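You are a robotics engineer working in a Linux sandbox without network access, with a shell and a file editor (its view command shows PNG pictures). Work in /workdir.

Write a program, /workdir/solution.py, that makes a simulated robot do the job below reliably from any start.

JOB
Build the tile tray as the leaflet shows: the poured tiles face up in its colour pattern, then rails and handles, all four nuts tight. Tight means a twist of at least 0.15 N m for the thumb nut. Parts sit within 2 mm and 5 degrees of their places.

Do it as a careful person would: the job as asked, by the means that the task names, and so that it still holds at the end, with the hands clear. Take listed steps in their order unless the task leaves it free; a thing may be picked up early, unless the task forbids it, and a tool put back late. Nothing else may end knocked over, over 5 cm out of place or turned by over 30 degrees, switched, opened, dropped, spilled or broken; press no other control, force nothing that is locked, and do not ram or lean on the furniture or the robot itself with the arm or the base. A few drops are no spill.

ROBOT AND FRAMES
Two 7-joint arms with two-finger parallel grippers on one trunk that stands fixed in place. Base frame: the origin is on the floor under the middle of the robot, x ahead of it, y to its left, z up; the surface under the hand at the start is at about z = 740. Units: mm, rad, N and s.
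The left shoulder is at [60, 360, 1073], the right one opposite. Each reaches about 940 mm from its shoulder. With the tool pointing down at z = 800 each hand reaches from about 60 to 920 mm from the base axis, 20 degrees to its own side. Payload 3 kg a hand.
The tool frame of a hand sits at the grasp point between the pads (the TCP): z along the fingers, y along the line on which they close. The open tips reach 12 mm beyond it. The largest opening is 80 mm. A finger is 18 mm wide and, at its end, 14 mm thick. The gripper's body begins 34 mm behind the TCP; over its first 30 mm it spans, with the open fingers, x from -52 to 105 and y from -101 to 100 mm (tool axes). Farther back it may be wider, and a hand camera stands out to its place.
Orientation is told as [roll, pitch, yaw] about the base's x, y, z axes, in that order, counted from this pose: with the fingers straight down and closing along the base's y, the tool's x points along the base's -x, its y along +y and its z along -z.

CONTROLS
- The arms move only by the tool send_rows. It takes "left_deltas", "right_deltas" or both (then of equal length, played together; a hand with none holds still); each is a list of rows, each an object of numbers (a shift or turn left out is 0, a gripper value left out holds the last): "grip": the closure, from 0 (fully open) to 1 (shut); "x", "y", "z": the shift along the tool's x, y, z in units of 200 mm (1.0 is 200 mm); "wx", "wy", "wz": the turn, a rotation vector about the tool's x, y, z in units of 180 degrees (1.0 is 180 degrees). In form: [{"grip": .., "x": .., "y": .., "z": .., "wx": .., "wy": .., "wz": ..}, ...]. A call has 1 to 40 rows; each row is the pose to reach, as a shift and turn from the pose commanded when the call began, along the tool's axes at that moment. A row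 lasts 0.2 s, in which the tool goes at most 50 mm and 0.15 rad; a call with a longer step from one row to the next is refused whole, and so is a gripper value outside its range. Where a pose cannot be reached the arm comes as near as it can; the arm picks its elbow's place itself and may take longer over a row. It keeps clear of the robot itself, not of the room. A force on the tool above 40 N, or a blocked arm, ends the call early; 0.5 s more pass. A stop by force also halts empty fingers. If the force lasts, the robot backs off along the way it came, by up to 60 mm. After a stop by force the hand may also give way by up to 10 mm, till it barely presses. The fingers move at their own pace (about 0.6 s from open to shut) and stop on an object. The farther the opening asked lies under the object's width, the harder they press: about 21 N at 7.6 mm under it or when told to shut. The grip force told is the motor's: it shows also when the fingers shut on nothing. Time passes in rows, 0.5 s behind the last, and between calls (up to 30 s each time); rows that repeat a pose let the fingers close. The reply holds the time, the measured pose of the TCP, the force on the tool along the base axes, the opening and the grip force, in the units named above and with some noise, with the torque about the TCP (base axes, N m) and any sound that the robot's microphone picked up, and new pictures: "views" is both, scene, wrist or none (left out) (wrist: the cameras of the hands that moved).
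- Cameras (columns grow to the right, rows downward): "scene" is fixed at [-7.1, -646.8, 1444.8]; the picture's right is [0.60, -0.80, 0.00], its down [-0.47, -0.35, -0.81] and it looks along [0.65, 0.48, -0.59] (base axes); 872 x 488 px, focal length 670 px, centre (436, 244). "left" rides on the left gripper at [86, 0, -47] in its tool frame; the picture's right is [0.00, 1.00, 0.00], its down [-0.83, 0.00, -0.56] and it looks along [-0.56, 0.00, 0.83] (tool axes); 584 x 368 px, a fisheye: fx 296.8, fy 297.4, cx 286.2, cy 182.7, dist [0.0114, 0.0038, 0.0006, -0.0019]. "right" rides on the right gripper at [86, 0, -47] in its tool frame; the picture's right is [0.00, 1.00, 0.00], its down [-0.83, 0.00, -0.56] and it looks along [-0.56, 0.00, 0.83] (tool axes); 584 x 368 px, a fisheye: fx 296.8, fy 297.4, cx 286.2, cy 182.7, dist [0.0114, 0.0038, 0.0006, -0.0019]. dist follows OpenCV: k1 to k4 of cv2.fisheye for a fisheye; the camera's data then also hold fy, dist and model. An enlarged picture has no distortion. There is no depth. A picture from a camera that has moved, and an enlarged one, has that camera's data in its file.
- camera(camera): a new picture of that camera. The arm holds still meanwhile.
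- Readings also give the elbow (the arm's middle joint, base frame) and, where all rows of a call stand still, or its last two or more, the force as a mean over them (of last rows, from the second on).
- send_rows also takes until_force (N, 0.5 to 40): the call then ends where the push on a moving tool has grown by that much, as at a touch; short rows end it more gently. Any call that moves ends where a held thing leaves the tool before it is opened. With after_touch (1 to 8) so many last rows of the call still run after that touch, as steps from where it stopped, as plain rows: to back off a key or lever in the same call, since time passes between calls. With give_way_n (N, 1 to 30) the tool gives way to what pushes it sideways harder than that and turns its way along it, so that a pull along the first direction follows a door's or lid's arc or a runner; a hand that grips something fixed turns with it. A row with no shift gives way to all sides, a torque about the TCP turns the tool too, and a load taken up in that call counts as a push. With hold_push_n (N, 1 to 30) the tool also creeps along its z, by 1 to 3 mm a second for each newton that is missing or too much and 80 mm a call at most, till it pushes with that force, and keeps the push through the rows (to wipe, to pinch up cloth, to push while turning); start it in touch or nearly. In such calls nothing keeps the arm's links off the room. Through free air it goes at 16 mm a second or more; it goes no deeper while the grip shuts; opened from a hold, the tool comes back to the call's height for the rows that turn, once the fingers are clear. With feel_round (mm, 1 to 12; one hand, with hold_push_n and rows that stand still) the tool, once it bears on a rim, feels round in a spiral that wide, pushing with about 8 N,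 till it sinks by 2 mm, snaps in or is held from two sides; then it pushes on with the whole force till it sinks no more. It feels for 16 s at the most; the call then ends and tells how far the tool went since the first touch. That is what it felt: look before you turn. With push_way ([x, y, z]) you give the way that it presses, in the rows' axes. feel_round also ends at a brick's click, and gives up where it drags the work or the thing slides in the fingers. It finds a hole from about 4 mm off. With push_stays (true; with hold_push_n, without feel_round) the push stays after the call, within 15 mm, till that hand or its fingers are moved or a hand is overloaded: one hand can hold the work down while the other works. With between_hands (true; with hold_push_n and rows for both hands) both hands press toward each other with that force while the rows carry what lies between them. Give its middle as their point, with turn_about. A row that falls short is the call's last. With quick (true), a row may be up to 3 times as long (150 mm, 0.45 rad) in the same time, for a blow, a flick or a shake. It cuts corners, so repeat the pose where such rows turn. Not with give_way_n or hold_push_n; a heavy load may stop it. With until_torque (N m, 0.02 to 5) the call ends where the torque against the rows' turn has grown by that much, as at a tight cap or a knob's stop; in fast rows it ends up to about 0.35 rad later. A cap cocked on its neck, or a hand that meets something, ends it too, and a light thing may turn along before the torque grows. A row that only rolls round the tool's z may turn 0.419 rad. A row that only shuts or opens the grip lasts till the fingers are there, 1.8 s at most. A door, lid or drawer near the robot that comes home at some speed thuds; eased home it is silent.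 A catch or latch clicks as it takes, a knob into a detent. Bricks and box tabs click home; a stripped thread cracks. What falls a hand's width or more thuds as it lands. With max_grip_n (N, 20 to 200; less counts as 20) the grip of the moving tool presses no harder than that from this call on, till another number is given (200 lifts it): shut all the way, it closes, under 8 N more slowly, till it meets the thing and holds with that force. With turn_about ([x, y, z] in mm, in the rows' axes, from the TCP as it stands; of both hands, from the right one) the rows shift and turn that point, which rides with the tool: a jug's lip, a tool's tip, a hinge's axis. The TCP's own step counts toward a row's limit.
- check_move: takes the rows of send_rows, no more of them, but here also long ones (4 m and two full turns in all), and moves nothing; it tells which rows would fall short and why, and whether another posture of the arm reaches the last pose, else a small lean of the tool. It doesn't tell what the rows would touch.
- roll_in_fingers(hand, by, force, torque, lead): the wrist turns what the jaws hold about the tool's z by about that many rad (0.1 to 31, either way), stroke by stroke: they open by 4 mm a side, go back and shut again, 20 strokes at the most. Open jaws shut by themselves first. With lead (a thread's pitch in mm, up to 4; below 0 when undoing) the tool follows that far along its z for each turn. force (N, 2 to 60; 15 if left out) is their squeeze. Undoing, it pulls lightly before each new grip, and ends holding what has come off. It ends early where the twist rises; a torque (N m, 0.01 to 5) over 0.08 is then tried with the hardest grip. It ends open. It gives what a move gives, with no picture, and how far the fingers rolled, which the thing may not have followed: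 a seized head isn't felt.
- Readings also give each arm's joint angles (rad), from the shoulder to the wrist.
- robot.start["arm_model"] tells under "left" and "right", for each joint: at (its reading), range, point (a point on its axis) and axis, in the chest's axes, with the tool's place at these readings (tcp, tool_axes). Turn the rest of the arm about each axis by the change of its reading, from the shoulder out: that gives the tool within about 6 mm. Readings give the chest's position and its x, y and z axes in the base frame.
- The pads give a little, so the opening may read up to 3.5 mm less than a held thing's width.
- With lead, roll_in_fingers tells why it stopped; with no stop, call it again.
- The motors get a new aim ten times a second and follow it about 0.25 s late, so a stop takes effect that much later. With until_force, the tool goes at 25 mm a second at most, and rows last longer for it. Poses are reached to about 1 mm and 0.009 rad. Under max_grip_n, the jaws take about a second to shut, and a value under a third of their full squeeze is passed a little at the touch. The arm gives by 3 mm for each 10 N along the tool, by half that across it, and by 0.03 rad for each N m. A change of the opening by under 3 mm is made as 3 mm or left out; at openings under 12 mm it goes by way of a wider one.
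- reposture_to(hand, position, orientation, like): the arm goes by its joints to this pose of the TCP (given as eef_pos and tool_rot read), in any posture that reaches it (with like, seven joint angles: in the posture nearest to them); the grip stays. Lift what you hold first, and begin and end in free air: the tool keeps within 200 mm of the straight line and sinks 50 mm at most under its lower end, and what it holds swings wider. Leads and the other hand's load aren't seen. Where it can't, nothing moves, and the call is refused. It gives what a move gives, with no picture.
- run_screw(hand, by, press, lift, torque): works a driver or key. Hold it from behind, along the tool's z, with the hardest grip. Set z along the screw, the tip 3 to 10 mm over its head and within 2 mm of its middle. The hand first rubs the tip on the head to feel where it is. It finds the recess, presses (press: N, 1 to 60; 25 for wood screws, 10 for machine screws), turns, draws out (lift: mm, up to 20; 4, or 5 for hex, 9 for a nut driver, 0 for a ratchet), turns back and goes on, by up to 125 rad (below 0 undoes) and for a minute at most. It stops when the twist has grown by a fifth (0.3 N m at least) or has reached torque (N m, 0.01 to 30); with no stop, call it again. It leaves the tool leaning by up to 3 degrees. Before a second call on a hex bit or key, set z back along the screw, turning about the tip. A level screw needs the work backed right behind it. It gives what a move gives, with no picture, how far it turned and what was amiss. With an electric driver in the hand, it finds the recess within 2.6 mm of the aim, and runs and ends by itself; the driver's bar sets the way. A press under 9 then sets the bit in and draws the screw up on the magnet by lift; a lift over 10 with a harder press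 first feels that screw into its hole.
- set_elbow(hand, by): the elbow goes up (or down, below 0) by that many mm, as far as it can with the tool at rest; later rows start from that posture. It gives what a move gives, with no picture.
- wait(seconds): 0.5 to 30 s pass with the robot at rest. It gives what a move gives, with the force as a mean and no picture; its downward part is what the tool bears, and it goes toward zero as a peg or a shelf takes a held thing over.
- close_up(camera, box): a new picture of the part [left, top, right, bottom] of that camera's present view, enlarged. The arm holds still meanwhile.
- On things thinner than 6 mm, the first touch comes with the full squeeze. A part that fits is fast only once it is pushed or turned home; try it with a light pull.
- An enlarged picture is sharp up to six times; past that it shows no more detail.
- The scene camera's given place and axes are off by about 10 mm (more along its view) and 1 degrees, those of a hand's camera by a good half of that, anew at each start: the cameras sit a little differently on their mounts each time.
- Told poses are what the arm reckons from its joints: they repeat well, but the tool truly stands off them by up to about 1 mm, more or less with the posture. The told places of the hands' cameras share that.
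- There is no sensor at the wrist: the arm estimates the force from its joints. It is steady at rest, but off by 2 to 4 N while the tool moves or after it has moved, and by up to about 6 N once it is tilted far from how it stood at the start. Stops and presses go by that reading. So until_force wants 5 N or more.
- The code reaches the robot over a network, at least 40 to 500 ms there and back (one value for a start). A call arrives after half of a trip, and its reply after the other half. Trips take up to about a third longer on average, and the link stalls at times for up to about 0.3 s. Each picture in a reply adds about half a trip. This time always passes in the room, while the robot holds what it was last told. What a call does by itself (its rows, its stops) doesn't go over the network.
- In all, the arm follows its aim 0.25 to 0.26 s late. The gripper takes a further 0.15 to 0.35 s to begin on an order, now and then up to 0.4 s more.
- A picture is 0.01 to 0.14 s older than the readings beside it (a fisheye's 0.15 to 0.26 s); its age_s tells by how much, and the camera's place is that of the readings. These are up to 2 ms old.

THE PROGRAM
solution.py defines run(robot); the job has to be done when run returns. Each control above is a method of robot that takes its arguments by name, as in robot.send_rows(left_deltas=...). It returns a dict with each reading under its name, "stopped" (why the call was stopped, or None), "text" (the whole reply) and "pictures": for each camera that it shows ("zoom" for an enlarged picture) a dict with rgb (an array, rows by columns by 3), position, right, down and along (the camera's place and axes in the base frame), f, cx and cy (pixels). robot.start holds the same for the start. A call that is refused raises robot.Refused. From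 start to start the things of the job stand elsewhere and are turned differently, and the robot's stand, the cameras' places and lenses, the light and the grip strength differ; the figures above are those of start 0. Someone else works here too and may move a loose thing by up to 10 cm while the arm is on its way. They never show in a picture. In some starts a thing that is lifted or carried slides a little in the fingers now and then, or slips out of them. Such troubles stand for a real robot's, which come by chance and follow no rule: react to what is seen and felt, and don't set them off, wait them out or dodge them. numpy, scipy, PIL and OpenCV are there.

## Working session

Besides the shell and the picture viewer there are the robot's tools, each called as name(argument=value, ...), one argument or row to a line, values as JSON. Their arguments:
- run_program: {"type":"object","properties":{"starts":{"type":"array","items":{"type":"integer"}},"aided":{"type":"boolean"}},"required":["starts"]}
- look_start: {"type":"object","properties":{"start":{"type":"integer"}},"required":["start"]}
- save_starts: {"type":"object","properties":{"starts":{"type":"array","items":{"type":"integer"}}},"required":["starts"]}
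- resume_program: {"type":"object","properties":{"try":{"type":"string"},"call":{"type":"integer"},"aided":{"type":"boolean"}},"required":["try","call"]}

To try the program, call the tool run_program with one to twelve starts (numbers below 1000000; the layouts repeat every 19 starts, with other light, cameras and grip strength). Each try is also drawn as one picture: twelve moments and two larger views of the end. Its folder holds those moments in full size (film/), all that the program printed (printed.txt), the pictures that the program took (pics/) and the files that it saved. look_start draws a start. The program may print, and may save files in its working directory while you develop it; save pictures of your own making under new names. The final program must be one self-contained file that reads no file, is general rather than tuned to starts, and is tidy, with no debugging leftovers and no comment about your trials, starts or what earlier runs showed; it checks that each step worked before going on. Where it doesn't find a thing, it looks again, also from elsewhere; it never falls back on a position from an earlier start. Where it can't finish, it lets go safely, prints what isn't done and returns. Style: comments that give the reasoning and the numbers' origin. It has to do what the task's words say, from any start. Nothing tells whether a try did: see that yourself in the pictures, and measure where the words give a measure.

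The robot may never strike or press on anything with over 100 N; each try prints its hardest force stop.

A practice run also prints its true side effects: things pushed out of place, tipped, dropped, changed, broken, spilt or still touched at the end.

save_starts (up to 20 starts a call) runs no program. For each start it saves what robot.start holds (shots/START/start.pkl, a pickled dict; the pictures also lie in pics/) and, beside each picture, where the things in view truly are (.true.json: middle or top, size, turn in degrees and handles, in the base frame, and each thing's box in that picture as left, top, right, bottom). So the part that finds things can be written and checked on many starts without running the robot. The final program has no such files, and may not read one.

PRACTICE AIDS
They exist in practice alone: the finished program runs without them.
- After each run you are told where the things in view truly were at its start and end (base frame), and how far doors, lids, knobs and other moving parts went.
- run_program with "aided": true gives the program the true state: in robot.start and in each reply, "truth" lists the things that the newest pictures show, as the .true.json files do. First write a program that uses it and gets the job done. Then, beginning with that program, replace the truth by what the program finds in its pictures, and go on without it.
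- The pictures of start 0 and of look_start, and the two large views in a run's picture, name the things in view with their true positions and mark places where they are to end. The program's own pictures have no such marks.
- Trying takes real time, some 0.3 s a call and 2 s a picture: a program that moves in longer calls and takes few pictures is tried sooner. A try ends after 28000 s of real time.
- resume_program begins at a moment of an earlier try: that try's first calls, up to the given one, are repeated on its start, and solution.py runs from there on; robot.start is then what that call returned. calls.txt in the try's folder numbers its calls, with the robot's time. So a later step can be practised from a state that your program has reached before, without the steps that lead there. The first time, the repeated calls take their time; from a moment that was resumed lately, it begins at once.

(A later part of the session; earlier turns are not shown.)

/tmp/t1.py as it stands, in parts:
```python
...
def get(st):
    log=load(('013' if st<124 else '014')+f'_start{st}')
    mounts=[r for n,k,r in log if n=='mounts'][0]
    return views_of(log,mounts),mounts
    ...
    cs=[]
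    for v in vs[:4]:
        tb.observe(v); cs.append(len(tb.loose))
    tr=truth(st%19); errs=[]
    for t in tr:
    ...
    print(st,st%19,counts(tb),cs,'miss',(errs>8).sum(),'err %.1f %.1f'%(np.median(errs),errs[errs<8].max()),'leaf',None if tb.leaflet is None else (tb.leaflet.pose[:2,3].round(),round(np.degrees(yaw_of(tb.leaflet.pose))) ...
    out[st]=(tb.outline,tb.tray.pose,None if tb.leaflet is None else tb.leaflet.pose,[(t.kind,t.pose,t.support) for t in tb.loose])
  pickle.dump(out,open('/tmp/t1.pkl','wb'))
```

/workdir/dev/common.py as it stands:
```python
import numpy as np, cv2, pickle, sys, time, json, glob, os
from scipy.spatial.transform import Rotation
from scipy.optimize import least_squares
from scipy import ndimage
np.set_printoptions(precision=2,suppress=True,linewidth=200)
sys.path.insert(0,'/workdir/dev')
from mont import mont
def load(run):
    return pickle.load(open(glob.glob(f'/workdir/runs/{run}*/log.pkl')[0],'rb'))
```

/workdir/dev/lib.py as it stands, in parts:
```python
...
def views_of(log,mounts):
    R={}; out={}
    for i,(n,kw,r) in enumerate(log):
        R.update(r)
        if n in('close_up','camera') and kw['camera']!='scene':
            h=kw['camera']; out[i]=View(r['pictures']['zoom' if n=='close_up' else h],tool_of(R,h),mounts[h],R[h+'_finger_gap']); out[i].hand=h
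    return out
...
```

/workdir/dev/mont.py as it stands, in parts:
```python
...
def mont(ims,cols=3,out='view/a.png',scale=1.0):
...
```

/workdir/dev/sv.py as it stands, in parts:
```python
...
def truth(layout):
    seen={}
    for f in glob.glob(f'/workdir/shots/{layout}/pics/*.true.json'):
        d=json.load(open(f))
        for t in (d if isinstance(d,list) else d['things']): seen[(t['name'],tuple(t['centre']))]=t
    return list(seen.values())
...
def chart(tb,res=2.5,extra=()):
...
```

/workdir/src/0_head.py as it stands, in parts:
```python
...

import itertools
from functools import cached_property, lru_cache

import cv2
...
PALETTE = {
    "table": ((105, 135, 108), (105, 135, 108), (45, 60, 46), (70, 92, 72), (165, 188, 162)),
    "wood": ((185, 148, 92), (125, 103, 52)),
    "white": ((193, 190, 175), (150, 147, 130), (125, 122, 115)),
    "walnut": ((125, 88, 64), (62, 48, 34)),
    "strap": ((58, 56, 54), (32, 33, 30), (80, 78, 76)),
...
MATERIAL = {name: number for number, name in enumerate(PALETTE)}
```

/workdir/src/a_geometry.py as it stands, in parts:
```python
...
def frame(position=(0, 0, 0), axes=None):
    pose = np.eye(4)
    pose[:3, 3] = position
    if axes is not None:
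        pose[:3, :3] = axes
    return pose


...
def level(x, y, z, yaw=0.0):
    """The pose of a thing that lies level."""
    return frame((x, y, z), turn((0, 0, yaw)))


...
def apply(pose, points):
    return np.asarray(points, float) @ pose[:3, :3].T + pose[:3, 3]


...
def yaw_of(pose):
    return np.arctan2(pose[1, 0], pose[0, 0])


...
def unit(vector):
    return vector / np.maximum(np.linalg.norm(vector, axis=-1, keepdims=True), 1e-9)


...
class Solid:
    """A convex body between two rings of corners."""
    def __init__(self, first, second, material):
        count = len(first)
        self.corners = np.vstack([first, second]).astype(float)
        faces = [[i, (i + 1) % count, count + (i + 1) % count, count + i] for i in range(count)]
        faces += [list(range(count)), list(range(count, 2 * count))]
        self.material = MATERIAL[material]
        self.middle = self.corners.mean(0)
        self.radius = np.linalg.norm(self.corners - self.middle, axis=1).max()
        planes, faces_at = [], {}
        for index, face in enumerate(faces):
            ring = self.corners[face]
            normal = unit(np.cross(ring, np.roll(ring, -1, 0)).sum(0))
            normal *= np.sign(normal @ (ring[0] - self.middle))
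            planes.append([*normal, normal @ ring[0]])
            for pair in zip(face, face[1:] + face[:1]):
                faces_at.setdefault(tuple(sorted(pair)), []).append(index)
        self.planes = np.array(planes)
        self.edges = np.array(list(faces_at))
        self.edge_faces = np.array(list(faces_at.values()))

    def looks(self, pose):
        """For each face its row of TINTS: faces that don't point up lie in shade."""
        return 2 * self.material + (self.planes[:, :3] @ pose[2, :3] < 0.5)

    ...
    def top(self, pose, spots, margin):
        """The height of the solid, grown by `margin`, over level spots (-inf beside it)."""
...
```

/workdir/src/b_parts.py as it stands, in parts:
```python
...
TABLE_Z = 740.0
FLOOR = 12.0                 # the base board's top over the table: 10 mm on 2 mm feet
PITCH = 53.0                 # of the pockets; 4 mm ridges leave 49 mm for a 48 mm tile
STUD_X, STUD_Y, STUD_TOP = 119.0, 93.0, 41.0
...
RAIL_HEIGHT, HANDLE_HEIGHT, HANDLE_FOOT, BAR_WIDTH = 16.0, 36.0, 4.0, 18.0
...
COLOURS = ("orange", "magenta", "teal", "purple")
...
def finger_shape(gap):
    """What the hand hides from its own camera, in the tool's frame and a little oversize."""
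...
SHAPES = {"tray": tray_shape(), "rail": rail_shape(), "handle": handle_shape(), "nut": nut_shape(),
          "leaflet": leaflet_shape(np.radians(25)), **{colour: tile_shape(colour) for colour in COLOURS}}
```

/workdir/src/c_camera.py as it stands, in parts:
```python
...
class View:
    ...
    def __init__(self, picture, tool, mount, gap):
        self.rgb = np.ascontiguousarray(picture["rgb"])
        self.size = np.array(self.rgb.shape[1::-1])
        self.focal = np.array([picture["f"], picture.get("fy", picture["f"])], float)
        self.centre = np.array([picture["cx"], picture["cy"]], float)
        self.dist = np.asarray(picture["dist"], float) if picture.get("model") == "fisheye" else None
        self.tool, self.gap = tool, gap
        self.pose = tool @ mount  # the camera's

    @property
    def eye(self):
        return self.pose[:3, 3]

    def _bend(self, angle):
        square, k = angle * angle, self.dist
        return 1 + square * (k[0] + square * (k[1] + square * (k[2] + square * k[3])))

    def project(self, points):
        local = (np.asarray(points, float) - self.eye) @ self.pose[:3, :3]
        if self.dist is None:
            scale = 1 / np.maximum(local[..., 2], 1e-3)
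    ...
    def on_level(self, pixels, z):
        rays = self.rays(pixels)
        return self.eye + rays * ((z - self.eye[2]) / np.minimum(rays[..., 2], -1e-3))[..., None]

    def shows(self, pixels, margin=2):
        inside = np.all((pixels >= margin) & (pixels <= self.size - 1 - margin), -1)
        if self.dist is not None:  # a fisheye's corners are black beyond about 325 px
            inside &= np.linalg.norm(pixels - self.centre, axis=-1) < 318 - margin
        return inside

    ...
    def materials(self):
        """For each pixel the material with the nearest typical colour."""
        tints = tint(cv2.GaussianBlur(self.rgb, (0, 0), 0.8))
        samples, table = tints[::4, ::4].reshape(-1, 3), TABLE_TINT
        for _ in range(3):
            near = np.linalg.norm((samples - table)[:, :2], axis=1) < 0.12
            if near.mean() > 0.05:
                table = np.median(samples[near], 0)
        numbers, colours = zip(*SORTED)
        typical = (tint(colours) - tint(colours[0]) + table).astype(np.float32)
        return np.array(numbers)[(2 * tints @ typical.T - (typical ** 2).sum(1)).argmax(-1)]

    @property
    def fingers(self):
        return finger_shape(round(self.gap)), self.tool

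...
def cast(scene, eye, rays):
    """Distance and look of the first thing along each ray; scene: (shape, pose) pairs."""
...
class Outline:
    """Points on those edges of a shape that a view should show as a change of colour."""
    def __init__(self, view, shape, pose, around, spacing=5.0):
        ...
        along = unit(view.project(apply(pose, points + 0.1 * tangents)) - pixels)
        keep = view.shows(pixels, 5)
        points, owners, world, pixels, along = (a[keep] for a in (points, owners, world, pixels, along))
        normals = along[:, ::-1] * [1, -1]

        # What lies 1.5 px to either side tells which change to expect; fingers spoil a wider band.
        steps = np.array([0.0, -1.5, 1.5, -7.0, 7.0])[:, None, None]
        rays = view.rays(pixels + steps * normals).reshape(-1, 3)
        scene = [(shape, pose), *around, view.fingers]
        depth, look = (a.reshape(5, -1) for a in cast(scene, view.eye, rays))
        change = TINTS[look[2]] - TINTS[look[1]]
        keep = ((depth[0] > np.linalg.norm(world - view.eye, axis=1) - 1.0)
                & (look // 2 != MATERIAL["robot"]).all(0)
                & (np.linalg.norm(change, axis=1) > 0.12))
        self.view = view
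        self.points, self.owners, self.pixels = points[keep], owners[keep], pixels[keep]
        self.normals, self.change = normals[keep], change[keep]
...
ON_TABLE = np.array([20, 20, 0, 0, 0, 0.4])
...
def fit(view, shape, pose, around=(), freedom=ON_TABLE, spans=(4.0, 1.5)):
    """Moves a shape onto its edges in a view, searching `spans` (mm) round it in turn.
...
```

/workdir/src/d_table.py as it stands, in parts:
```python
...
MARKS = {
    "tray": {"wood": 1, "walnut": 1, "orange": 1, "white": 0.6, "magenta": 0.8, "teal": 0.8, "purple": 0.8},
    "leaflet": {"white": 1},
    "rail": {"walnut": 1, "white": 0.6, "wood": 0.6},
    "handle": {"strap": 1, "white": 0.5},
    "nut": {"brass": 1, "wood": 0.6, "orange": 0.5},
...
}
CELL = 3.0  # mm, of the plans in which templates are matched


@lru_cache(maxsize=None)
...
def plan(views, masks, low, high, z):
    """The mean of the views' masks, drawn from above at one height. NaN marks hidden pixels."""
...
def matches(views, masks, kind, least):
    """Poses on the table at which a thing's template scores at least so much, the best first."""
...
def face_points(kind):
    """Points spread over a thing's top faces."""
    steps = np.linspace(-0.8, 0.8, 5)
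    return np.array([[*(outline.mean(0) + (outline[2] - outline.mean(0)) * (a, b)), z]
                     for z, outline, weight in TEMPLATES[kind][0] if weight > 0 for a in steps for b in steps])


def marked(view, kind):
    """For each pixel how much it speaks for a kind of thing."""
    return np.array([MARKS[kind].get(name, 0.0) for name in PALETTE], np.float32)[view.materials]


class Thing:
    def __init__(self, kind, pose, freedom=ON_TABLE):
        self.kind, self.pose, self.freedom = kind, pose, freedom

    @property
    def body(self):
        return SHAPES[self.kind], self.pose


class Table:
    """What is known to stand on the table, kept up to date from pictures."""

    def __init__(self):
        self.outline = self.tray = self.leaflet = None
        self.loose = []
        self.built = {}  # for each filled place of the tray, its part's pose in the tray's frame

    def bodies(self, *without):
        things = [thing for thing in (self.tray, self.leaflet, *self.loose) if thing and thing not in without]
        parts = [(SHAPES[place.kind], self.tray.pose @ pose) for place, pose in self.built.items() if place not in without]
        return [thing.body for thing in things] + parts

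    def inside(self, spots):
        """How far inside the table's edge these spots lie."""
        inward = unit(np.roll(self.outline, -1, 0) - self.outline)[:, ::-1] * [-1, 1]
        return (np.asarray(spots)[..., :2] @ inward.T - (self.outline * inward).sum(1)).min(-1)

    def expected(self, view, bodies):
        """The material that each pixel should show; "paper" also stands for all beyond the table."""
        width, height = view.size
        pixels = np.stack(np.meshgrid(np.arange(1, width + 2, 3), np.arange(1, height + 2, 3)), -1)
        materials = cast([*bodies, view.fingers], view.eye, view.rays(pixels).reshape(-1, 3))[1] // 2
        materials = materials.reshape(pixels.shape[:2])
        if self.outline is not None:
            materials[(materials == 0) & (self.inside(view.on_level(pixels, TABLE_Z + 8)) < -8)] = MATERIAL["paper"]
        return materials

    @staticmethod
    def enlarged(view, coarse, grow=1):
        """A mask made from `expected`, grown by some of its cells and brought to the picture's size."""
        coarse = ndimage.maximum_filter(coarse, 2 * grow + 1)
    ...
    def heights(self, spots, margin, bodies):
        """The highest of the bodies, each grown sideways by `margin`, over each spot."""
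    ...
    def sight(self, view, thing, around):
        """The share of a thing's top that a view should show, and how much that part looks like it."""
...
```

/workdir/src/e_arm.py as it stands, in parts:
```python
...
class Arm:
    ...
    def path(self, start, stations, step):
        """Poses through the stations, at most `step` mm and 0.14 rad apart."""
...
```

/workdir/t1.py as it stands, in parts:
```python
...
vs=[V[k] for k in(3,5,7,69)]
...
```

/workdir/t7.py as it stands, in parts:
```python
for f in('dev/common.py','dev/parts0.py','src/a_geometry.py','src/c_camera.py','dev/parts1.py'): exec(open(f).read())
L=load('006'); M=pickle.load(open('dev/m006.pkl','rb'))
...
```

```bash
cd /workdir; cat > /tmp/t2.py <<'E'
import sys; sys.path.insert(0,'/tmp')
from t1 import *
out=pickle.load(open('/tmp/t1.pkl','rb'))
for st,(ol,tray,leaf,things) in out.items():
    s=[]
    for t in truth(st%19):
        kinds={'poured tile':COLOURS,'side rail':('rail',),'tray handle':('handle',)}.get(t['name'],())
        if not kinds: continue
        d=sorted((np.hypot(*(p[:2,3]-t['centre'][:2])),k,tuple((p[:2,3]-t['centre'][:2]).round().astype(int).tolist()),round(sp,2)) for k,p,sp in things if k in kinds)[0]
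        if d[0]>5: s.append((t['centre'][:2],d[1:]))
    print(st,s)
    r=[(p[:2,3].round().tolist(),round(np.degrees(yaw_of(p))),round(sp,2)) for k,p,sp in things if k=='rail']
    if len(r)>2: print('   rails',r,'tray',tray[:2,3].round())
E
python3 /tmp/t2.py
```

```text
114 [([797.0, 369.0], ('magenta', (-1, 8), 0.87)), ([467.0, -1.0], ('magenta', (70, 256), 0.82))]
   rails [([624.0, -203.0], -180, 0.74), ([665.0, -203.0], -180, 0.63), ([729.0, -406.0], 90, 0.67)] tray [634.  29.]
115 []
116 []
117 [([683.0, -249.0], ('rail', (62, 1), 0.59))]
118 [([872.0, 422.0], ('orange', (-4, -5), 0.89))]
119 []
   rails [([674.0, -152.0], 0, 0.9), ([616.0, -106.0], 178, 0.8), ([616.0, -106.0], 178, 0.8)] tray [691.  47.]
120 []
   rails [([574.0, -36.0], 77, 0.9), ([780.0, -180.0], 15, 0.92), ([780.0, -180.0], 15, 0.88)] tray [788.  18.]
121 []
   rails [([674.0, -151.0], 0, 0.92), ([641.0, -207.0], 9, 0.9), ([687.0, -200.0], 9, 0.6)] tray [724.  16.]
122 [([590.0, -441.0], ('rail', (32, 6), 0.62))]
123 [([754.0, -301.0], ('rail', (38, 5), 0.58))]
124 [([547.0, 214.0], ('magenta', (6, 14), 0.57)), ([903.0, 306.0], ('teal', (5, 4), 0.67)), ([543.0, -107.0], ('rail', (1, 59), 0.56))]
125 [([797.0, 229.0], ('orange', (4, 4), 0.81)), ([592.0, -162.0], ('rail', (14, 0), 0.64))]
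126 [([736.0, 247.0], ('magenta', (-56, 81), 0.9)), ([489.0, 186.0], ('teal', (37, 90), 0.81)), ([559.0, -148.0], ('rail', (11, 2), 0.69))]
   rails [([624.0, -202.0], 0, 0.88), ([641.0, -202.0], 0, 0.68), ([657.0, -202.0], 0, 0.62), ([596.0, -142.0], 9, 0.6), ([570.0, -146.0], 9, 0.69)] tray [686.  34.]
127 [([814.0, 380.0], ('orange', (3, 5), 0.81)), ([606.0, -410.0], ('rail', (61, -21), 0.7))]
128 [([407.0, -13.0], ('orange', (43, 242), 0.96)), ([704.0, 279.0], ('orange', (95, 27), 0.87))]
129 [([922.0, 260.0], ('purple', (-5, -2), 0.81)), ([467.0, 101.0], ('teal', (-2, 94), 0.66)), ([630.0, -189.0], ('rail', (31, 3), 0.58))]
130 []
131 [([916.0, 301.0], ('purple', (-5, -11), 0.86)), ([567.0, 180.0], ('magenta', (-1, -6), 0.83)), ([750.0, 295.0], ('purple', (-4, -10), 0.8))]
132 []
   rails [([668.0, -33.0], 178, 0.82), ([598.0, -119.0], 176, 0.81), ([597.0, -119.0], 176, 0.73), ([598.0, -119.0], 176, 0.83)] tray [631. 135.]
```

```bash
cd /workdir; cat > /tmp/t3.py <<'E'
import sys; sys.path.insert(0,'/tmp')
from t1 import *
ims=[]
cols=np.array([c[0] for c in PALETTE.values()],np.uint8)
for st,xy in((114,(467,-1)),(126,(736,247)),(126,(489,186)),(128,(407,-13)),(128,(704,279)),(129,(467,101))):
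    V,m=get(st); vs=list(V.values())[:4]
    yaw=[t['yaw'] for t in truth(st%19) if np.hypot(t['centre'][0]-xy[0],t['centre'][1]-xy[1])<3][0]
    pose=level(*xy,740,np.radians(yaw)); tb=Table(); n=0
    for v in sorted(vs,key=lambda v:np.linalg.norm(v.eye-pose[:3,3])):
        sh,li=tb.sight(v,Thing('teal',pose),[])
        if sh>0.5 and n<2:
            n+=1
            p,s=fit(v,SHAPES['teal'],pose,spans=(9,4,2)); print(st,xy,'%.2f %.2f %.2f'%(sh,li,s),p[:2,3]-xy,np.linalg.norm(v.eye-pose[:3,3]).round())
            c=v.project(pose[:3,3]).astype(int); pad=lambda a:np.pad(a,((40,40),(40,40),(0,0)))[c[1]+8:c[1]+72,c[0]+8:c[0]+72]
            ims.append(cv2.resize(np.vstack([pad(v.rgb),pad(cols[v.materials])])[...,::-1],None,fx=2,fy=2,interpolation=cv2.INTER_NEAREST))
mont(ims,6)
E
python3 /tmp/t3.py
```

```text
114 (467, -1) 1.00 1.00 0.89 [-2.69 -0.87] 557.0
114 (467, -1) 1.00 1.00 0.56 [-0.83 -1.2 ] 559.0
126 (736, 247) 1.00 1.00 0.78 [1.07 0.22] 408.0
126 (736, 247) 1.00 1.00 0.82 [-0.13 -0.53] 538.0
126 (489, 186) 1.00 1.00 0.84 [-0.84 -0.88] 451.0
126 (489, 186) 0.96 1.00 0.45 [-2.21  0.32] 695.0
128 (407, -13) 1.00 0.96 0.51 [-0.29 -1.19] 545.0
128 (407, -13) 1.00 1.00 0.81 [ 1.14 -1.31] 564.0
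128 (704, 279) 1.00 1.00 0.79 [ 2.12 -0.27] 398.0
128 (704, 279) 1.00 1.00 0.51 [-0.63 -1.09] 672.0
129 (467, 101) 1.00 1.00 0.86 [-0.41 -2.61] 483.0
129 (467, 101) 1.00 0.96 0.51 [-2.76 -1.88] 632.0
```

View /workdir/view/a.png

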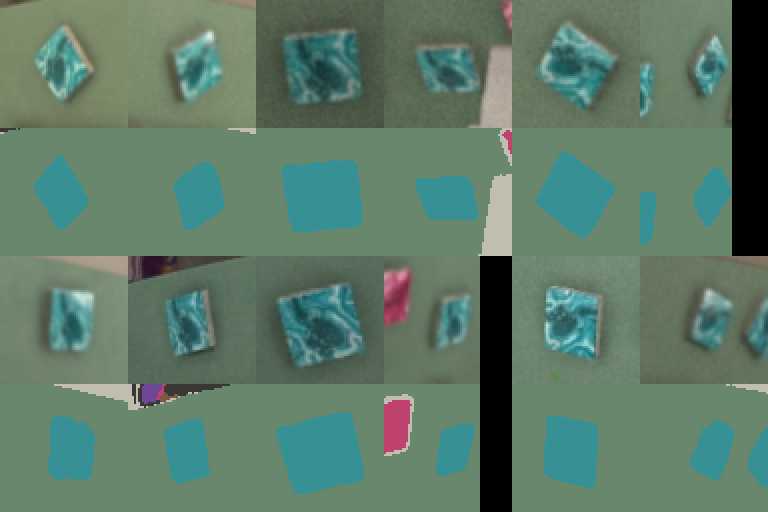

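```bash
cd /workdir; python3 - <<'E'
import re
s=open('src/d_table.py').read()
i=s.index('class Thing:')
s=s[:i]+'''class Thing:
    """Something on the table; `freedom` tells how a fit may move it."""

    def __init__(self, kind, pose, freedom=ON_TABLE):
        self.kind, self.pose, self.freedom = kind, pose, freedom

    @property
    def body(self):
        return SHAPES[self.kind], self.pose

    @property
    def corners(self):
        return apply(self.pose, CORNERS[self.kind])


class Relief:
    """The height of some bodies over each mm of the table, grown sideways by a margin."""

    LOW, SIZE = np.array([100, -1000]), np.array([1200, 2000])

    def __init__(self, bodies, margin):
        self.heights = np.full(self.SIZE, TABLE_Z, np.float32)
        for shape, pose in bodies:
            for solid in shape:
                corners = apply(pose, solid.corners)[:, :2]
                (x0, y0), (x1, y1) = self.cells(corners.min(0) - margin), self.cells(corners.max(0) + margin) + 1
                tops = solid.top(pose, np.mgrid[x0:x1, y0:y1].reshape(2, -1).T + self.LOW, margin)
                patch = self.heights[x0:x1, y0:y1]
                np.maximum(patch, tops.reshape(patch.shape), out=patch)

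    def cells(self, points):
        return np.clip(np.round(points[..., :2] - self.LOW).astype(int), 0, self.SIZE - 1)

    def under(self, points):
        cells = self.cells(points)
        return self.heights[cells[..., 0], cells[..., 1]]

    def clearance(self, points):
        """How far these points could still sink."""
        return float((points[..., 2] - self.under(points)).min())


class Table:
    """What is known to stand on the table, kept up to date from pictures."""

    def __init__(self):
        self.outline = self.tray = self.leaflet = None
        self.loose = []
        self.built = []  # the tray's filled places

    def bodies(self, *without):
        things = [thing for thing in (self.tray, self.leaflet, *self.loose) if thing and thing not in without]
        return ([thing.body for thing in things]
                + [(SHAPES[place.kind], self.tray.pose @ place.pose) for place in self.built if place not in without])

    def relief(self, margin, *without):
        relief = Relief(self.bodies(*without), margin)
        wall = self.outline[:, 0].max() + 10  # stands right behind the table
        relief.heights[int(wall - Relief.LOW[0]):] = 2000
        return relief

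    def inside(self, spots):
        """How far inside the table's edge these spots lie."""
        inward = unit(np.roll(self.outline, -1, 0) - self.outline)[:, ::-1] * [-1, 1]
        return (np.asarray(spots)[..., :2] @ inward.T - (self.outline * inward).sum(1)).min(-1)

    def missing(self):
        """The kinds of which fewer are known than the kit has."""
        return Counter(place.kind for place in PLACES) - Counter(part.kind for part in self.loose + self.built)

    def expected(self, view, bodies):
        """The material that every third pixel should show; "paper" also stands for all beyond
        the table, and "robot" for all that is too far off to judge."""
        width, height = view.size
        pixels = np.stack(np.meshgrid(np.arange(1, width + 2, 3), np.arange(1, height + 2, 3)), -1)
        materials = cast([*bodies, *view.hand], view.eye, view.rays(pixels).reshape(-1, 3))[1] // 2
        materials = materials.reshape(pixels.shape[:2])
        if self.outline is not None:
            spots = view.on_level(pixels, TABLE_Z + 8)
            materials[(materials == 0) & (self.inside(spots) < -8)] = MATERIAL["paper"]
            materials[np.linalg.norm(spots - view.eye, axis=-1) > RANGE] = MATERIAL["robot"]
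        return materials

    @staticmethod
    def enlarged(view, coarse, grow=1):
        """A mask made from `expected`, grown by some of its cells and brought to the picture's size."""
        coarse = ndimage.maximum_filter(coarse, 2 * grow + 1)
        return coarse.repeat(3, 0).repeat(3, 1)[:view.size[1], :view.size[0]]

    def unexplained(self, view, kind, expected):
        """For each pixel how much it speaks for a thing of this kind that isn't known yet.
        On the bare table all of the kind's marks count, on other things only its own material."""
        own = MATERIAL[next(iter(MARKS[kind]))]
        mask = np.where(self.enlarged(view, (expected != 0) & (expected != MATERIAL["paper"])),
                        view.materials == own, marked(view, kind))
        mask *= ~self.enlarged(view, (expected == own) | (expected == MATERIAL["paper"]))
        return np.where(self.enlarged(view, expected == MATERIAL["robot"]), np.nan, mask)

    def find_outline(self, views):
        """The table's edge: the hull of the largest green patch."""
        self.outline, low, high = None, np.array([200, -1000]), np.array([1300, 1000])
        masks = [np.where(self.enlarged(view, self.expected(view, []) != 0), np.nan, view.materials == 0)
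                 for view in views]
        green = cv2.morphologyEx((plan(views, masks, low, high, TABLE_Z) > 0.6).astype(np.uint8),
                                 cv2.MORPH_OPEN, np.ones((7, 7), np.uint8))
        patches, count = ndimage.label(green)
        if count:
            cells = np.argwhere(patches == 1 + np.bincount(patches[patches > 0] - 1).argmax())[:, ::-1]
            self.outline = low + CELL * cv2.convexHull(cells.astype(np.int32))[:, 0]

    def find_large(self, views, kind):
        """The tray or the leaflet: the best match whose edges some view bears out."""
        masks = [self.unexplained(view, kind, self.expected(view, [])) for view in views]
        for pose in matches(views, masks, kind, 0.4):
            if self.inside(pose[:3, 3]) > 80:  # else it is the wall behind the table
                shape = SHAPES[kind]
                parts = self.built if kind == "tray" else []
                fits = [fit(view, assembly(parts) if parts else shape, pose, spans=(14, 8, 4, 2)) for view in views]
                found = [support * len(Outline(view, shape, pose, [])) for view, (pose, support) in zip(views, fits)]
                pose, support = fits[np.argmax(found)]
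                if support > 0.5:
                    return Thing(kind, pose)
        return None

    @staticmethod
    def sight(view, thing, around):
        """The share of a thing's top that a view should show, and how much that part looks like it."""
        points = apply(thing.pose, face_points(thing.kind))
        pixels, distances = view.project(points), np.linalg.norm(points - view.eye, axis=1)
        depth = cast([*around, thing.body, *view.hand], view.eye, unit(points - view.eye))[0]
        shown = view.shows(pixels, 4) & (depth > distances - 4) & (distances < RANGE)
        if not shown.any():
            return 0.0, 0.0
        columns, rows = pixels[shown].round().astype(int).T
        return shown.mean(), marked(view, thing.kind)[rows, columns].mean()

    def best_view(self, views, thing):
        """The nearest view with all of a thing in its frame and most of it unhidden, if any."""
        around, best, highest = self.bodies(thing), None, 0
        for view in views:
            shown = self.sight(view, thing, around)[0] * view.shows(view.project(thing.corners), 6).all()
            worth = shown / np.linalg.norm(view.eye - thing.pose[:3, 3])
            if shown > 0.7 and worth > highest:
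                best, highest = view, worth
        return best

    def confirm(self, view, thing, spans):
        """Refits a thing; tells whether edges and colour bear it out there."""
        around = self.bodies(thing)
        pose, support = fit(view, *thing.body, around, thing.freedom, spans)
        shown, likeness = self.sight(view, Thing(thing.kind, pose), around)
        # A nut's flanks mirror the table and teal is close to its green: their outlines are faint.
        if shown < 0.3 or likeness < 0.4 or support < {"nut": 0.25, "teal": 0.4}.get(thing.kind, 0.55):
            return False
        thing.pose = pose
        return True

    def observe(self, views):
        """Follows the loose parts that the views show, drops those that are gone and adds new ones."""
        for thing in list(self.loose):
            view = self.best_view(views, thing)
            if view is None:
                sights = [self.sight(view, thing, self.bodies(thing)) for view in views]
                gone = any(shown > 0.35 and likeness < 0.25 for shown, likeness in sights)
            else:
                gone = not self.confirm(view, thing, (5, 2))
            if gone:
                self.loose.remove(thing)
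        for kind in self.missing():
            expected = [self.expected(view, self.bodies()) for view in views]
            masks = [self.unexplained(view, kind, materials) for view, materials in zip(views, expected)]
            for pose in matches(views, masks, kind, 0.35):
                if kind in self.missing():
                    self.add(views, Thing(kind, pose))

    def add(self, views, thing):
        """Takes up a matched thing if a fit bears it out and it is none of the known ones."""
        view = self.best_view(views, thing)
        if view is not None and self.confirm(view, thing, (9, 4, 2)):
            rays = unit(apply(thing.pose, face_points(thing.kind)) - view.eye)
            alike = [body for body in self.bodies() if body[0] is SHAPES[thing.kind]]
            if np.isfinite(cast(alike, view.eye, rays)[0]).mean() < 0.4:
                self.loose.append(thing)
'''
s=s.replace('''CELL = 3.0  # mm, of the plans in which templates are matched
''','''CELL = 3.0     # mm, of the plans in which templates are matched
RANGE = 640.0  # farther off, a fisheye's pixel covers over 2 mm and the view is too flat
''')
open('src/d_table.py','w').write(s)

s=open('src/c_camera.py').read()
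s=s.replace('''    @property
    def fingers(self):
        return finger_shape(round(self.gap)), self.tool
''','')
s=s.replace('''        self.tool, self.gap = tool, gap
''','''        self.tool = tool
        self.hand = [(finger_shape(round(gap)), tool)]  # the bodies that ride with the camera
''').replace('view.fingers]','*view.hand]')
s=s.replace('''argmax(-1)]



def tint''','''argmax(-1)]


def tint''')
open('src/c_camera.py','w').write(s)

s=open('src/0_head.py').read()
s=s.replace('import itertools\n','import itertools\nfrom collections import Counter, namedtuple\n')
open('src/0_head.py','w').write(s)

s=open('src/b_parts.py').read()
s+='''CORNERS = {kind: np.vstack([solid.corners for solid in shape]) for kind, shape in SHAPES.items()}


class Place(namedtuple("Place", "kind x y z yaw")):
    """Where a part belongs, in the tray's frame."""

    @property
    def pose(self):
        return level(*self[1:])


# In the leaflet's order: the tiles row by row, the side rails, the handles, the nuts.
PLACES = (
    [Place(colour, (column - 1.5) * PITCH, (1 - row) * PITCH, FLOOR, 0)
     for row, colours in enumerate(PATTERN) for column, colour in enumerate(colours)]
    + [Place("rail", 0, side * STUD_Y, FLOOR, 0) for side in (1, -1)]
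    + [Place("handle", end * STUD_X, 0, FLOOR + RAIL_HEIGHT, np.pi / 2) for end in (-1, 1)]
    + [Place("nut", end * STUD_X, side * STUD_Y, FLOOR + RAIL_HEIGHT + HANDLE_FOOT, 0)
       for end, side in ((-1, 1), (1, -1), (1, 1), (-1, -1))])


def assembly(places):
    """The tray with the parts of these places, as one shape."""
    return SHAPES["tray"] + [solid.moved(place.pose) for place in places for solid in SHAPES[place.kind]]
'''
open('src/b_parts.py','w').write(s)

s=open('src/a_geometry.py').read()
s=s.replace('''        self.material = MATERIAL[material]
''','''        self.material = material
''').replace('''        return 2 * self.material + (self''','''        return 2 * MATERIAL[self.material] + (self''')
s=s.replace('''    def looks(self, pose):''','''    def moved(self, pose):
        return Solid(*np.split(apply(pose, self.corners), 2), self.material)

    def looks(self, pose):''')
open('src/a_geometry.py','w').write(s)
E
sed -i 's/^def assembly(places):/@lru_cache(maxsize=None)\ndef assembly(places):/' src/b_parts.py
sed -i 's/assembly(parts) if parts else shape/assembly(tuple(parts)) if parts else shape/' src/d_table.py
python3 - <<'E'
s=open('/tmp/t1.py').read()
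s=s.replace('''    for v in vs[:4]:
        tb.observe(v); cs.append(len(tb.loose))
''','''    tb.observe(vs[:4])
''').replace('t.support','0')
open('/tmp/t1.py','w').write(s)
E
python3 /tmp/t1.py
```

```text
Traceback (most recent call last):
  File "/tmp/t1.py", line 11, in <module>
    tb.find_outline(vs[:4]); tb.tray=tb.find_large(vs[:4],'tray'); tb.leaflet=tb.find_large(vs[:4],'leaflet'); t1=time.time()
    ~~~~~~~~~~~~~~~^^^^^^^^
  File "all", line 710, in find_outline
  File "all", line 684, in expected
  File "all", line 385, in cast
ValueError: not enough values to unpack (expected 2, got 1)
```

```bash
cd /workdir; sed -i 's/out\[i\].hand=h/out[i].arm=h/' dev/lib.py; python3 /tmp/t1.py
```

```text
114 0 2 4 4 2 2 2 4 [] miss 0 err 1.5 2.9 leaf (array([837., -47.]), -87) t 1.1 1.6
115 1 2 4 4 2 2 2 4 [] miss 0 err 1.8 3.7 leaf (array([907.,  18.]), -97) t 1.0 1.8
116 2 2 4 4 2 2 2 4 [] miss 0 err 1.8 2.9 leaf (array([966.,  -3.]), -101) t 1.2 1.9
117 3 2 4 4 2 2 2 4 [] miss 0 err 1.8 2.9 leaf (array([876., -99.]), -89) t 1.3 1.8
118 4 2 4 4 2 2 1 4 [] miss 0 err 1.8 3.2 leaf (array([931.,  58.]), -90) t 1.3 1.8
119 5 2 4 4 2 2 2 4 [] miss 0 err 1.3 2.0 leaf (array([920.,  -0.]), -77) t 1.2 1.7
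120 6 2 4 4 2 2 2 4 [] miss 0 err 1.2 2.3 leaf (array([969.,  42.]), -99) t 1.2 1.9
121 7 2 4 4 2 2 2 4 [] miss 0 err 1.8 2.4 leaf (array([930.,  28.]), -99) t 1.4 2.1
122 8 2 4 4 2 2 2 4 [] miss 0 err 1.9 2.8 leaf (array([841., 112.]), -93) t 1.4 2.0
123 9 2 4 4 2 2 2 4 [] miss 0 err 1.4 3.4 leaf (array([859.,  21.]), -97) t 1.3 2.0
124 10 2 4 4 2 2 2 4 [] miss 0 err 0.9 2.7 leaf (array([976., 104.]), -97) t 1.3 1.9
125 11 2 4 4 2 2 2 4 [] miss 0 err 1.2 2.4 leaf (array([868., -10.]), -91) t 1.4 2.0
126 12 2 4 4 2 2 2 4 [] miss 0 err 1.0 1.8 leaf (array([874.,  89.]), -89) t 1.4 2.0
127 13 2 4 4 2 2 1 4 [] miss 0 err 1.5 2.2 leaf (array([690., -50.]), -89) t 1.4 2.1
128 14 2 4 4 2 2 2 4 [] miss 0 err 1.5 2.1 leaf (array([809., -15.]), -91) t 1.3 2.2
129 15 2 4 4 2 2 2 4 [] miss 0 err 1.7 2.8 leaf (array([ 850., -146.]), -88) t 1.4 1.8
130 16 2 4 4 2 2 2 4 [] miss 0 err 1.3 1.7 leaf (array([841., 194.]), -87) t 1.3 1.8
131 17 2 4 4 2 2 2 4 [] miss 0 err 1.6 2.8 leaf (array([886., -23.]), -90) t 1.3 2.1
132 18 2 4 4 2 2 2 4 [] miss 0 err 1.0 2.7 leaf (array([877.,  75.]), -89) t 1.5 2.3
```

```bash
cd /workdir; cat >> dev/sv.py <<'E'
def table_of(st):
    ol,tray,leaf,things=pickle.load(open('/workdir/dev/layouts.pkl','rb'))[st]
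    tb=Table(); tb.outline=ol; tb.tray=Thing('tray',tray); tb.leaflet=Thing('leaflet',leaf); tb.loose=[Thing(k,p) for k,p,_ in things]
    return tb
E
cp /tmp/t1.pkl dev/layouts.pkl; cat > /tmp/t4.py <<'E'
import sys; sys.path.insert(0,'/tmp')
from t1 import *
ims=[]
for st in range(114,133):
    im=chart(table_of(st),4.5); cv2.putText(im,str(st%19),(5,20),0,0.7,(0,0,0),2); ims.append(im)
mont(ims,4)
ims=[]
for st in(118,127):
    V,m=get(st); vs=list(V.values())
    ims+= [v.rgb[...,::-1] for v in vs[2:4]]
mont(ims,2,'view/b.png',0.8)
E
python3 /tmp/t4.py
```

```text
(no output)
```

View /workdir/view/a.png

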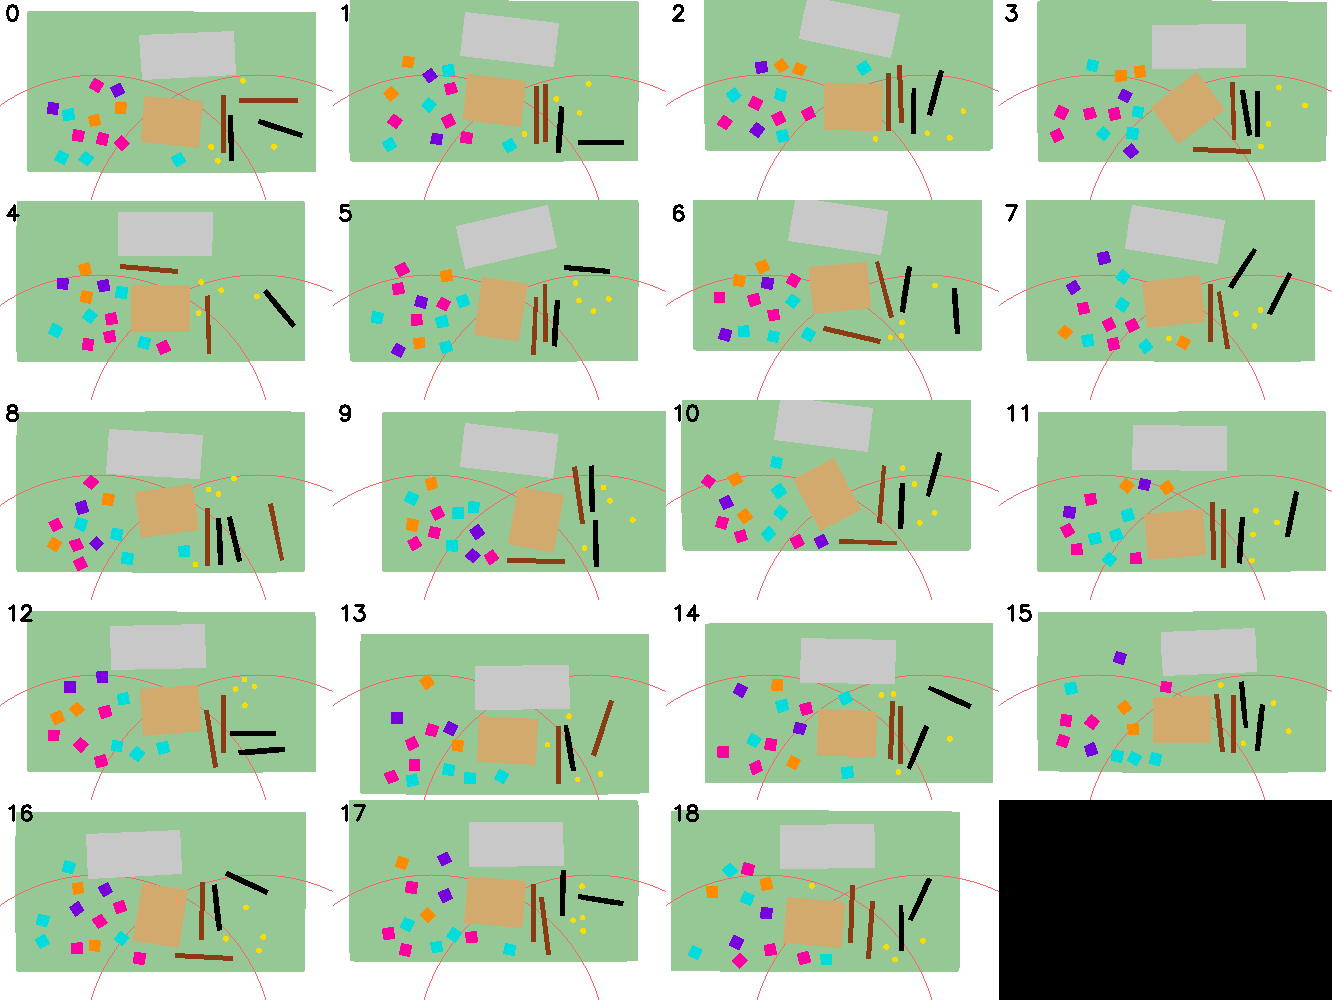

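View /workdir/view/b.png

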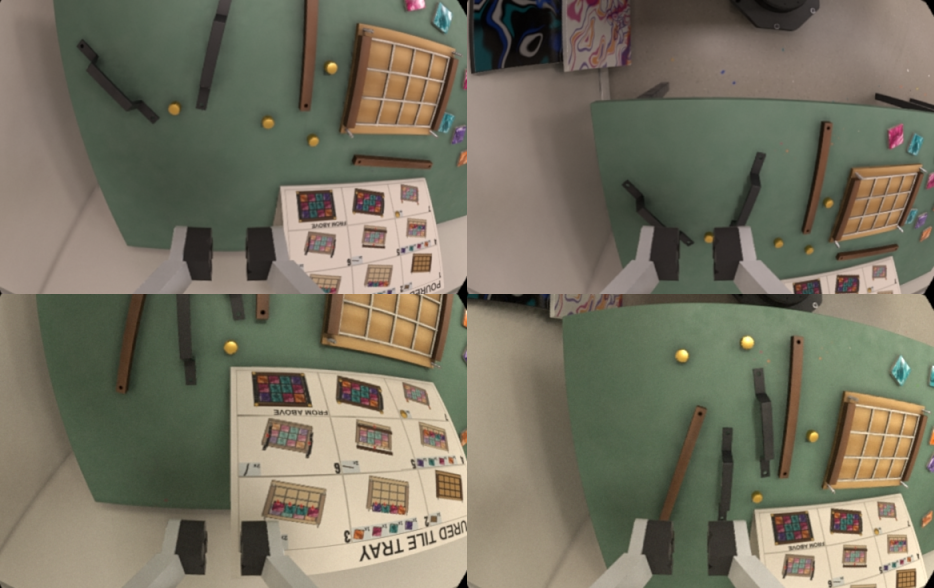

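```bash
cd /workdir; cat dev/x6.py | cut -c1-260; cat dev/x7.py | cut -c1-260; sed -n 20,59p dev/x5.py | cut -c1-220
```

```text
HELD=np.array([5,1,3,.02,.05,.03])
def err(rec,arm,tag):
    rec.note(tag,arm.pose[:3,3]-arm.aim[:3,3],turn_of(arm.pose[:3,:3]@arm.aim[:3,:3].T)*1000)
def show(e): return e[:3,3],turn_of(e[:3,:3])*1000
def go(rec):
    R=dict(rec.start); L=Arm(rec,R,'left'); A=Arm(rec,R,'right')
    L.move(upright((450,420,1050)))
    S=dict(T=calibrate(rec,A,level(552,18,740,np.radians(-92))))
    built=[]
    def pick(kind,p,off,z,gap,size):
        for k in range(3):
            g=p@upright((off,0,z))
            A.move(raised(A.aim,max(0,850-A.aim[2,3])),raised(g,110),rest=1,gap=gap)
            v=A.zoom(corners(p,*size))
            p,s=fit([v],SHAPES[kind],p,spans=(10,4,2,1))
            rec.note(kind,s,p[:3,3],np.degrees(yaw_of(p)))
            g=p@upright((off,0,z))
            A.move(raised(g,25),g,step=30); err(rec,A,'at part')
            A.set_gap(0); held=inverse(A.pose)@p
            st=A.move(raised(g,50),step=15,rest=2)
            if st: continue
            v=A.zoom(corners(A.pose@held,*size))
            q,s=fit([v],SHAPES[kind],A.pose@held,freedom=HELD if kind!='nut' else np.array([3,1,3,0,.05,0]),spans=(3,1,1)); rec.note('held',s,*show(inverse(A.pose@held)@q))
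            return inverse(A.pose)@q
    def over(kind,held,slot,h,size,spot):
        T=S['T']; goal=T@slot@inverse(held)
        A.move(raised(A.aim,30),raised(goal,h+25),raised(goal,h),rest=1)
        v=A.zoom(corners(A.pose@frame(spot),*size))
        rest=[(SHAPES[k],T@s) for k,s in built]
        p,s=fit([v],SHAPES[kind],A.pose@held,around=[(SHAPES['tray'],T)]+rest,freedom=HELD if kind!='nut' else np.array([3,1,3,0,.05,0]),spans=(2,1))
        T2,s2=fit([v],SHAPES['tray'],T,around=[(SHAPES[kind],p)]+rest,spans=(2,1))
        rec.note('over',s,s2,'slide',*show(inverse(A.pose@held)@p),'tray',T2[:3,3],np.degrees(yaw_of(T2)),'e',*show(inverse(T2@slot)@p))
        S['T']=T2
        return T2@slot@inverse(held)
    def check(kind,slot,size):
        T=S['T']; v=A.zoom(corners(T@slot,*size)); rest=[(SHAPES[k],T@s) for k,s in built]
        p,s=fit([v],SHAPES[kind],T@slot,around=[(SHAPES['tray'],T)]+rest,freedom=np.array([5,5,3,0,.1,.1]),spans=(2,1))
        rec.note('placed',s,*show(inverse(T@slot)@p)); built.append((kind,slot))
    for p,side in((level(487,-212,740,np.pi),1),(level(606,-410,740,np.radians(162)),-1)):
        held=pick('rail',p,-50,RAIL_HEIGHT-10+TIP,36,(280,60,16))
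        slot=level(0,side*STUD_Y,FLOOR,np.pi)
        goal=over('rail',held,slot,33,(200,120),(0,0,20))
        A.move(raised(goal,31),step=5); err(rec,A,'above')
        A.move(raised(goal,4),step=5,until_force=7); err(rec,A,'down'); A.zoom(corners(A.pose@frame((0,0,20)),200,120))
        A.set_gap(28); A.move(raised(A.aim,100),rest=1); check('rail',slot,(280,80,30))
    held=pick('handle',level(518,-261,740,np.radians(9)),-28,HANDLE_HEIGHT-10+TIP,36,(230,60,36))
    slot=level(STUD_X,0,FLOOR+16,np.pi/2)
    goal=over('handle',held,slot,17,(200,120),(0,0,35))
    A.move(raised(goal,15),step=5); err(rec,A,'above')
    A.move(raised(goal,1),step=5,until_force=7); err(rec,A,'down'); A.zoom(corners(A.pose@frame((0,0,35)),200,120))
    A.set_gap(28); A.move(raised(A.aim,100),rest=1); check('handle',slot,(230,80,40))
    held=pick('nut',level(375,-298,740,0),0,3+TIP,36,(50,50,16))
    slot=level(STUD_X,-STUD_Y,STUD_TOP,np.pi/2)
    goal=over('nut',held,slot,4,(110,110),(0,0,20))
    A.move(raised(goal,2),step=5); err(rec,A,'above')
    A.move(raised(goal,-8),step=1,until_force=5); rec.note('touch',A.pose[:3,3]-goal[:3,3]); A.zoom(corners(A.pose@frame((0,0,15)),70,70))
    for k in range(4):
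        r=A.call('roll_in_fingers',hand='right',by=(6 if k==0 else 25),torque=0.25,lead=1.0); A.aim=A.pose
        rec.note('rolled',A.pose[:3,3]-goal[:3,3],{k:v for k,v in r.items() if not k.startswith(('left','right','chest','text','pictures'))})
        A.zoom(corners(A.pose@frame((0,0,15)),70,70))
        if k and 'rose' in r['text']+str(r['stopped']): break
    A.move(raised(A.aim,60),rest=1); check('nut',level(STUD_X,-STUD_Y,FLOOR+20,0),(80,80,20))
    A.move(upright((450,-420,1050)))
def err(rec,arm,tag):
    rec.note(tag,arm.pose[:3,3]-arm.aim[:3,3],turn_of(arm.pose[:3,:3]@arm.aim[:3,:3].T)*1000)
def show(e): return e[:3,3],turn_of(e[:3,:3])*1000
def go(rec):
    R=dict(rec.start); L=Arm(rec,R,'left'); A=Arm(rec,R,'right')
    A.mount=nudged(MOUNT,np.array([8.81,-1.12,-10.73,1.71e-3,-5.79e-3,6.73e-3]))
    T=level(551.4,17.86,740.15,np.radians(-92.93))
    built=[('rail',level(0,s*STUD_Y,FLOOR)) for s in(1,-1)]+[('handle',level(STUD_X,0,FLOOR+16,np.pi/2))]
    rest=lambda:[(SHAPES[k],T@s) for k,s in built]
    held=frame((-0.64,0,14.2),DOWN)
    v=A.zoom(corners(A.pose@held,50,50,16))
    p,s=fit([v],SHAPES['nut'],A.pose@held,freedom=np.array([3,3,0,0,0,0]),spans=(2,1)); held=inverse(A.pose)@p; rec.note('held',s,held[:3,3])
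    def goal_at(yaw): return upright(apply(T,(STUD_X,-STUD_Y,STUD_TOP)),yaw)@inverse(frame(held[:3,3]))
    yaw=1.0
    A.move(raised(A.aim,30),raised(goal_at(yaw),40),raised(goal_at(yaw),9),rest=1)
    for k in range(2):
        v=A.zoom(corners(A.pose@frame((0,0,25)),90,90))
        T,s2=fit([v],SHAPES['tray'],T,around=[(SHAPES['nut'],A.pose@held)]+rest(),spans=(2,1)); rec.note('tray',s2,T[:3,3],np.degrees(yaw_of(T)),apply(T,(STUD_X,-STUD_Y,STUD_TOP)))
        st,s3=fit([v],stud_shape(0,0),T@frame((STUD_X,-STUD_Y,0)),around=[(SHAPES['nut'],A.pose@held)]+rest(),freedom=np.array([3,3,0,0,0,0]),spans=(2,1)); rec.note('stud',s3,st[:3,3])
        A.move(raised(goal_at(yaw),7-4*k),step=5,rest=1); err(rec,A,'above')
    goal=goal_at(yaw)
    A.move(raised(goal,-8),step=1,until_force=5); rec.note('touch',A.pose[:3,3]-goal[:3,3]); A.zoom(corners(A.pose@frame((0,0,15)),70,70))
    for k in range(3):
        A.move(A.aim@frame(axes=turn((0,0,1.0))),hold_push_n=6,rest=2); A.aim=A.pose
        rec.note('turned',A.pose[:3,3]-goal[:3,3],R['right_ft_force'],R['right_wrist_torque']); A.zoom(corners(A.pose@frame((0,0,15)),70,70))
    for k in range(4):
        r=A.call('roll_in_fingers',hand='right',by=(6 if k==0 else 25),torque=0.25,lead=1.0); A.aim=A.pose
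        rec.note('rolled',A.pose[:3,3]-goal[:3,3],{k:v for k,v in r.items() if not k.startswith(('left','right','chest','text','pictures'))})
        A.zoom(corners(A.pose@frame((0,0,15)),70,70))
        if r['stopped']: break
    A.move(raised(A.aim,60),rest=1); A.look()
    A.move(upright((450,-420,1050)))
        st=L.move(raised(g,30),step=15,rest=3)
        if st: return tile,None,g
        v=L.zoom(corners(L.pose@held,70,70,8))
        p,s=fit([v],SHAPES['orange'],L.pose@held,freedom=HELD,spans=(3,1,1)); rec.note('held',depth,s,held[:3,3],(inverse(L.pose)@p)[:3,3],turn_of((inverse(L.pose@held)@p)[:3,:3])*1000)
        return tile,inverse(L.pose)@p,g
    for depth in(6,5,4,3):
        tile,held,g=pick(tile,depth)
        if held is not None:
            st=L.move(shifted(g,[-60,0,30]),shifted(g,[0,0,30]),rest=1)
            if not st:
                v=L.zoom(corners(L.pose@held,70,70,8))
                p,s=fit([v],SHAPES['orange'],L.pose@held,freedom=HELD,spans=(3,1,1)); rec.note('held after',s,(inverse(L.pose)@p)[:3,3],turn_of((inverse(L.pose@held)@p)[:3,:3])*1000)
                L.move(raised(g,1),step=15)
            else: tile=shifted(tile,[*(L.pose[:2,3]-g[:2,3]),0])
        L.set_gap(62)
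    for k in range(2):
        tile,held,g=pick(tile,4.5)
        if held is not None: break
    c='orange'
    if held is not None:
        slot=level(-1.5*PITCH,PITCH,FLOOR,0)
        goal=T@slot@inverse(held)
        L.move(raised(L.aim,30),raised(goal,50),raised(goal,9),rest=1)
        for it in range(2):
            v=L.zoom(corners(T@slot,130,130,20))
            p,s=fit([v],SHAPES[c],L.pose@held,around=[(SHAPES['tray'],T)],freedom=HELD,spans=(2,1))
            T2,s2=fit([v],SHAPES['tray'],T,around=[(SHAPES[c],p)],spans=(2,1))
            e=inverse(T2@slot)@p
            rec.note('over',s,s2,'held',(inverse(L.pose)@p)[:3,3],'tray',T2[:3,3],np.degrees(yaw_of(T2)),'e',e[:3,3],turn_of(e[:3,:3])*1000)
            held=inverse(L.pose)@p; T=T2
            goal=T@slot@inverse(held); goal=upright(goal[:3,3],yaw_of(goal[:3,:3]@DOWN))
            if it==0: L.move(raised(goal,4.5),step=5,rest=1)
        L.set_gap(56)
        L.move(raised(goal,60),rest=1)
        v=L.zoom(corners(T@slot,130,130,20))
        p,s=fit([v],SHAPES[c],T@slot,around=[(SHAPES['tray'],T)],freedom=np.array([5,5,3,.1,.1,.1]),spans=(2,1))
        e=inverse(T@slot)@p; rec.note('placed',s,e[:3,3],turn_of(e[:3,:3])*1000)
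    L.move(upright((450,420,1050)))
    T=calibrate(rec,Rr,T)
    Rr.move(upright((520,-280,1000),0,0.3),rest=1); Rr.look()
```

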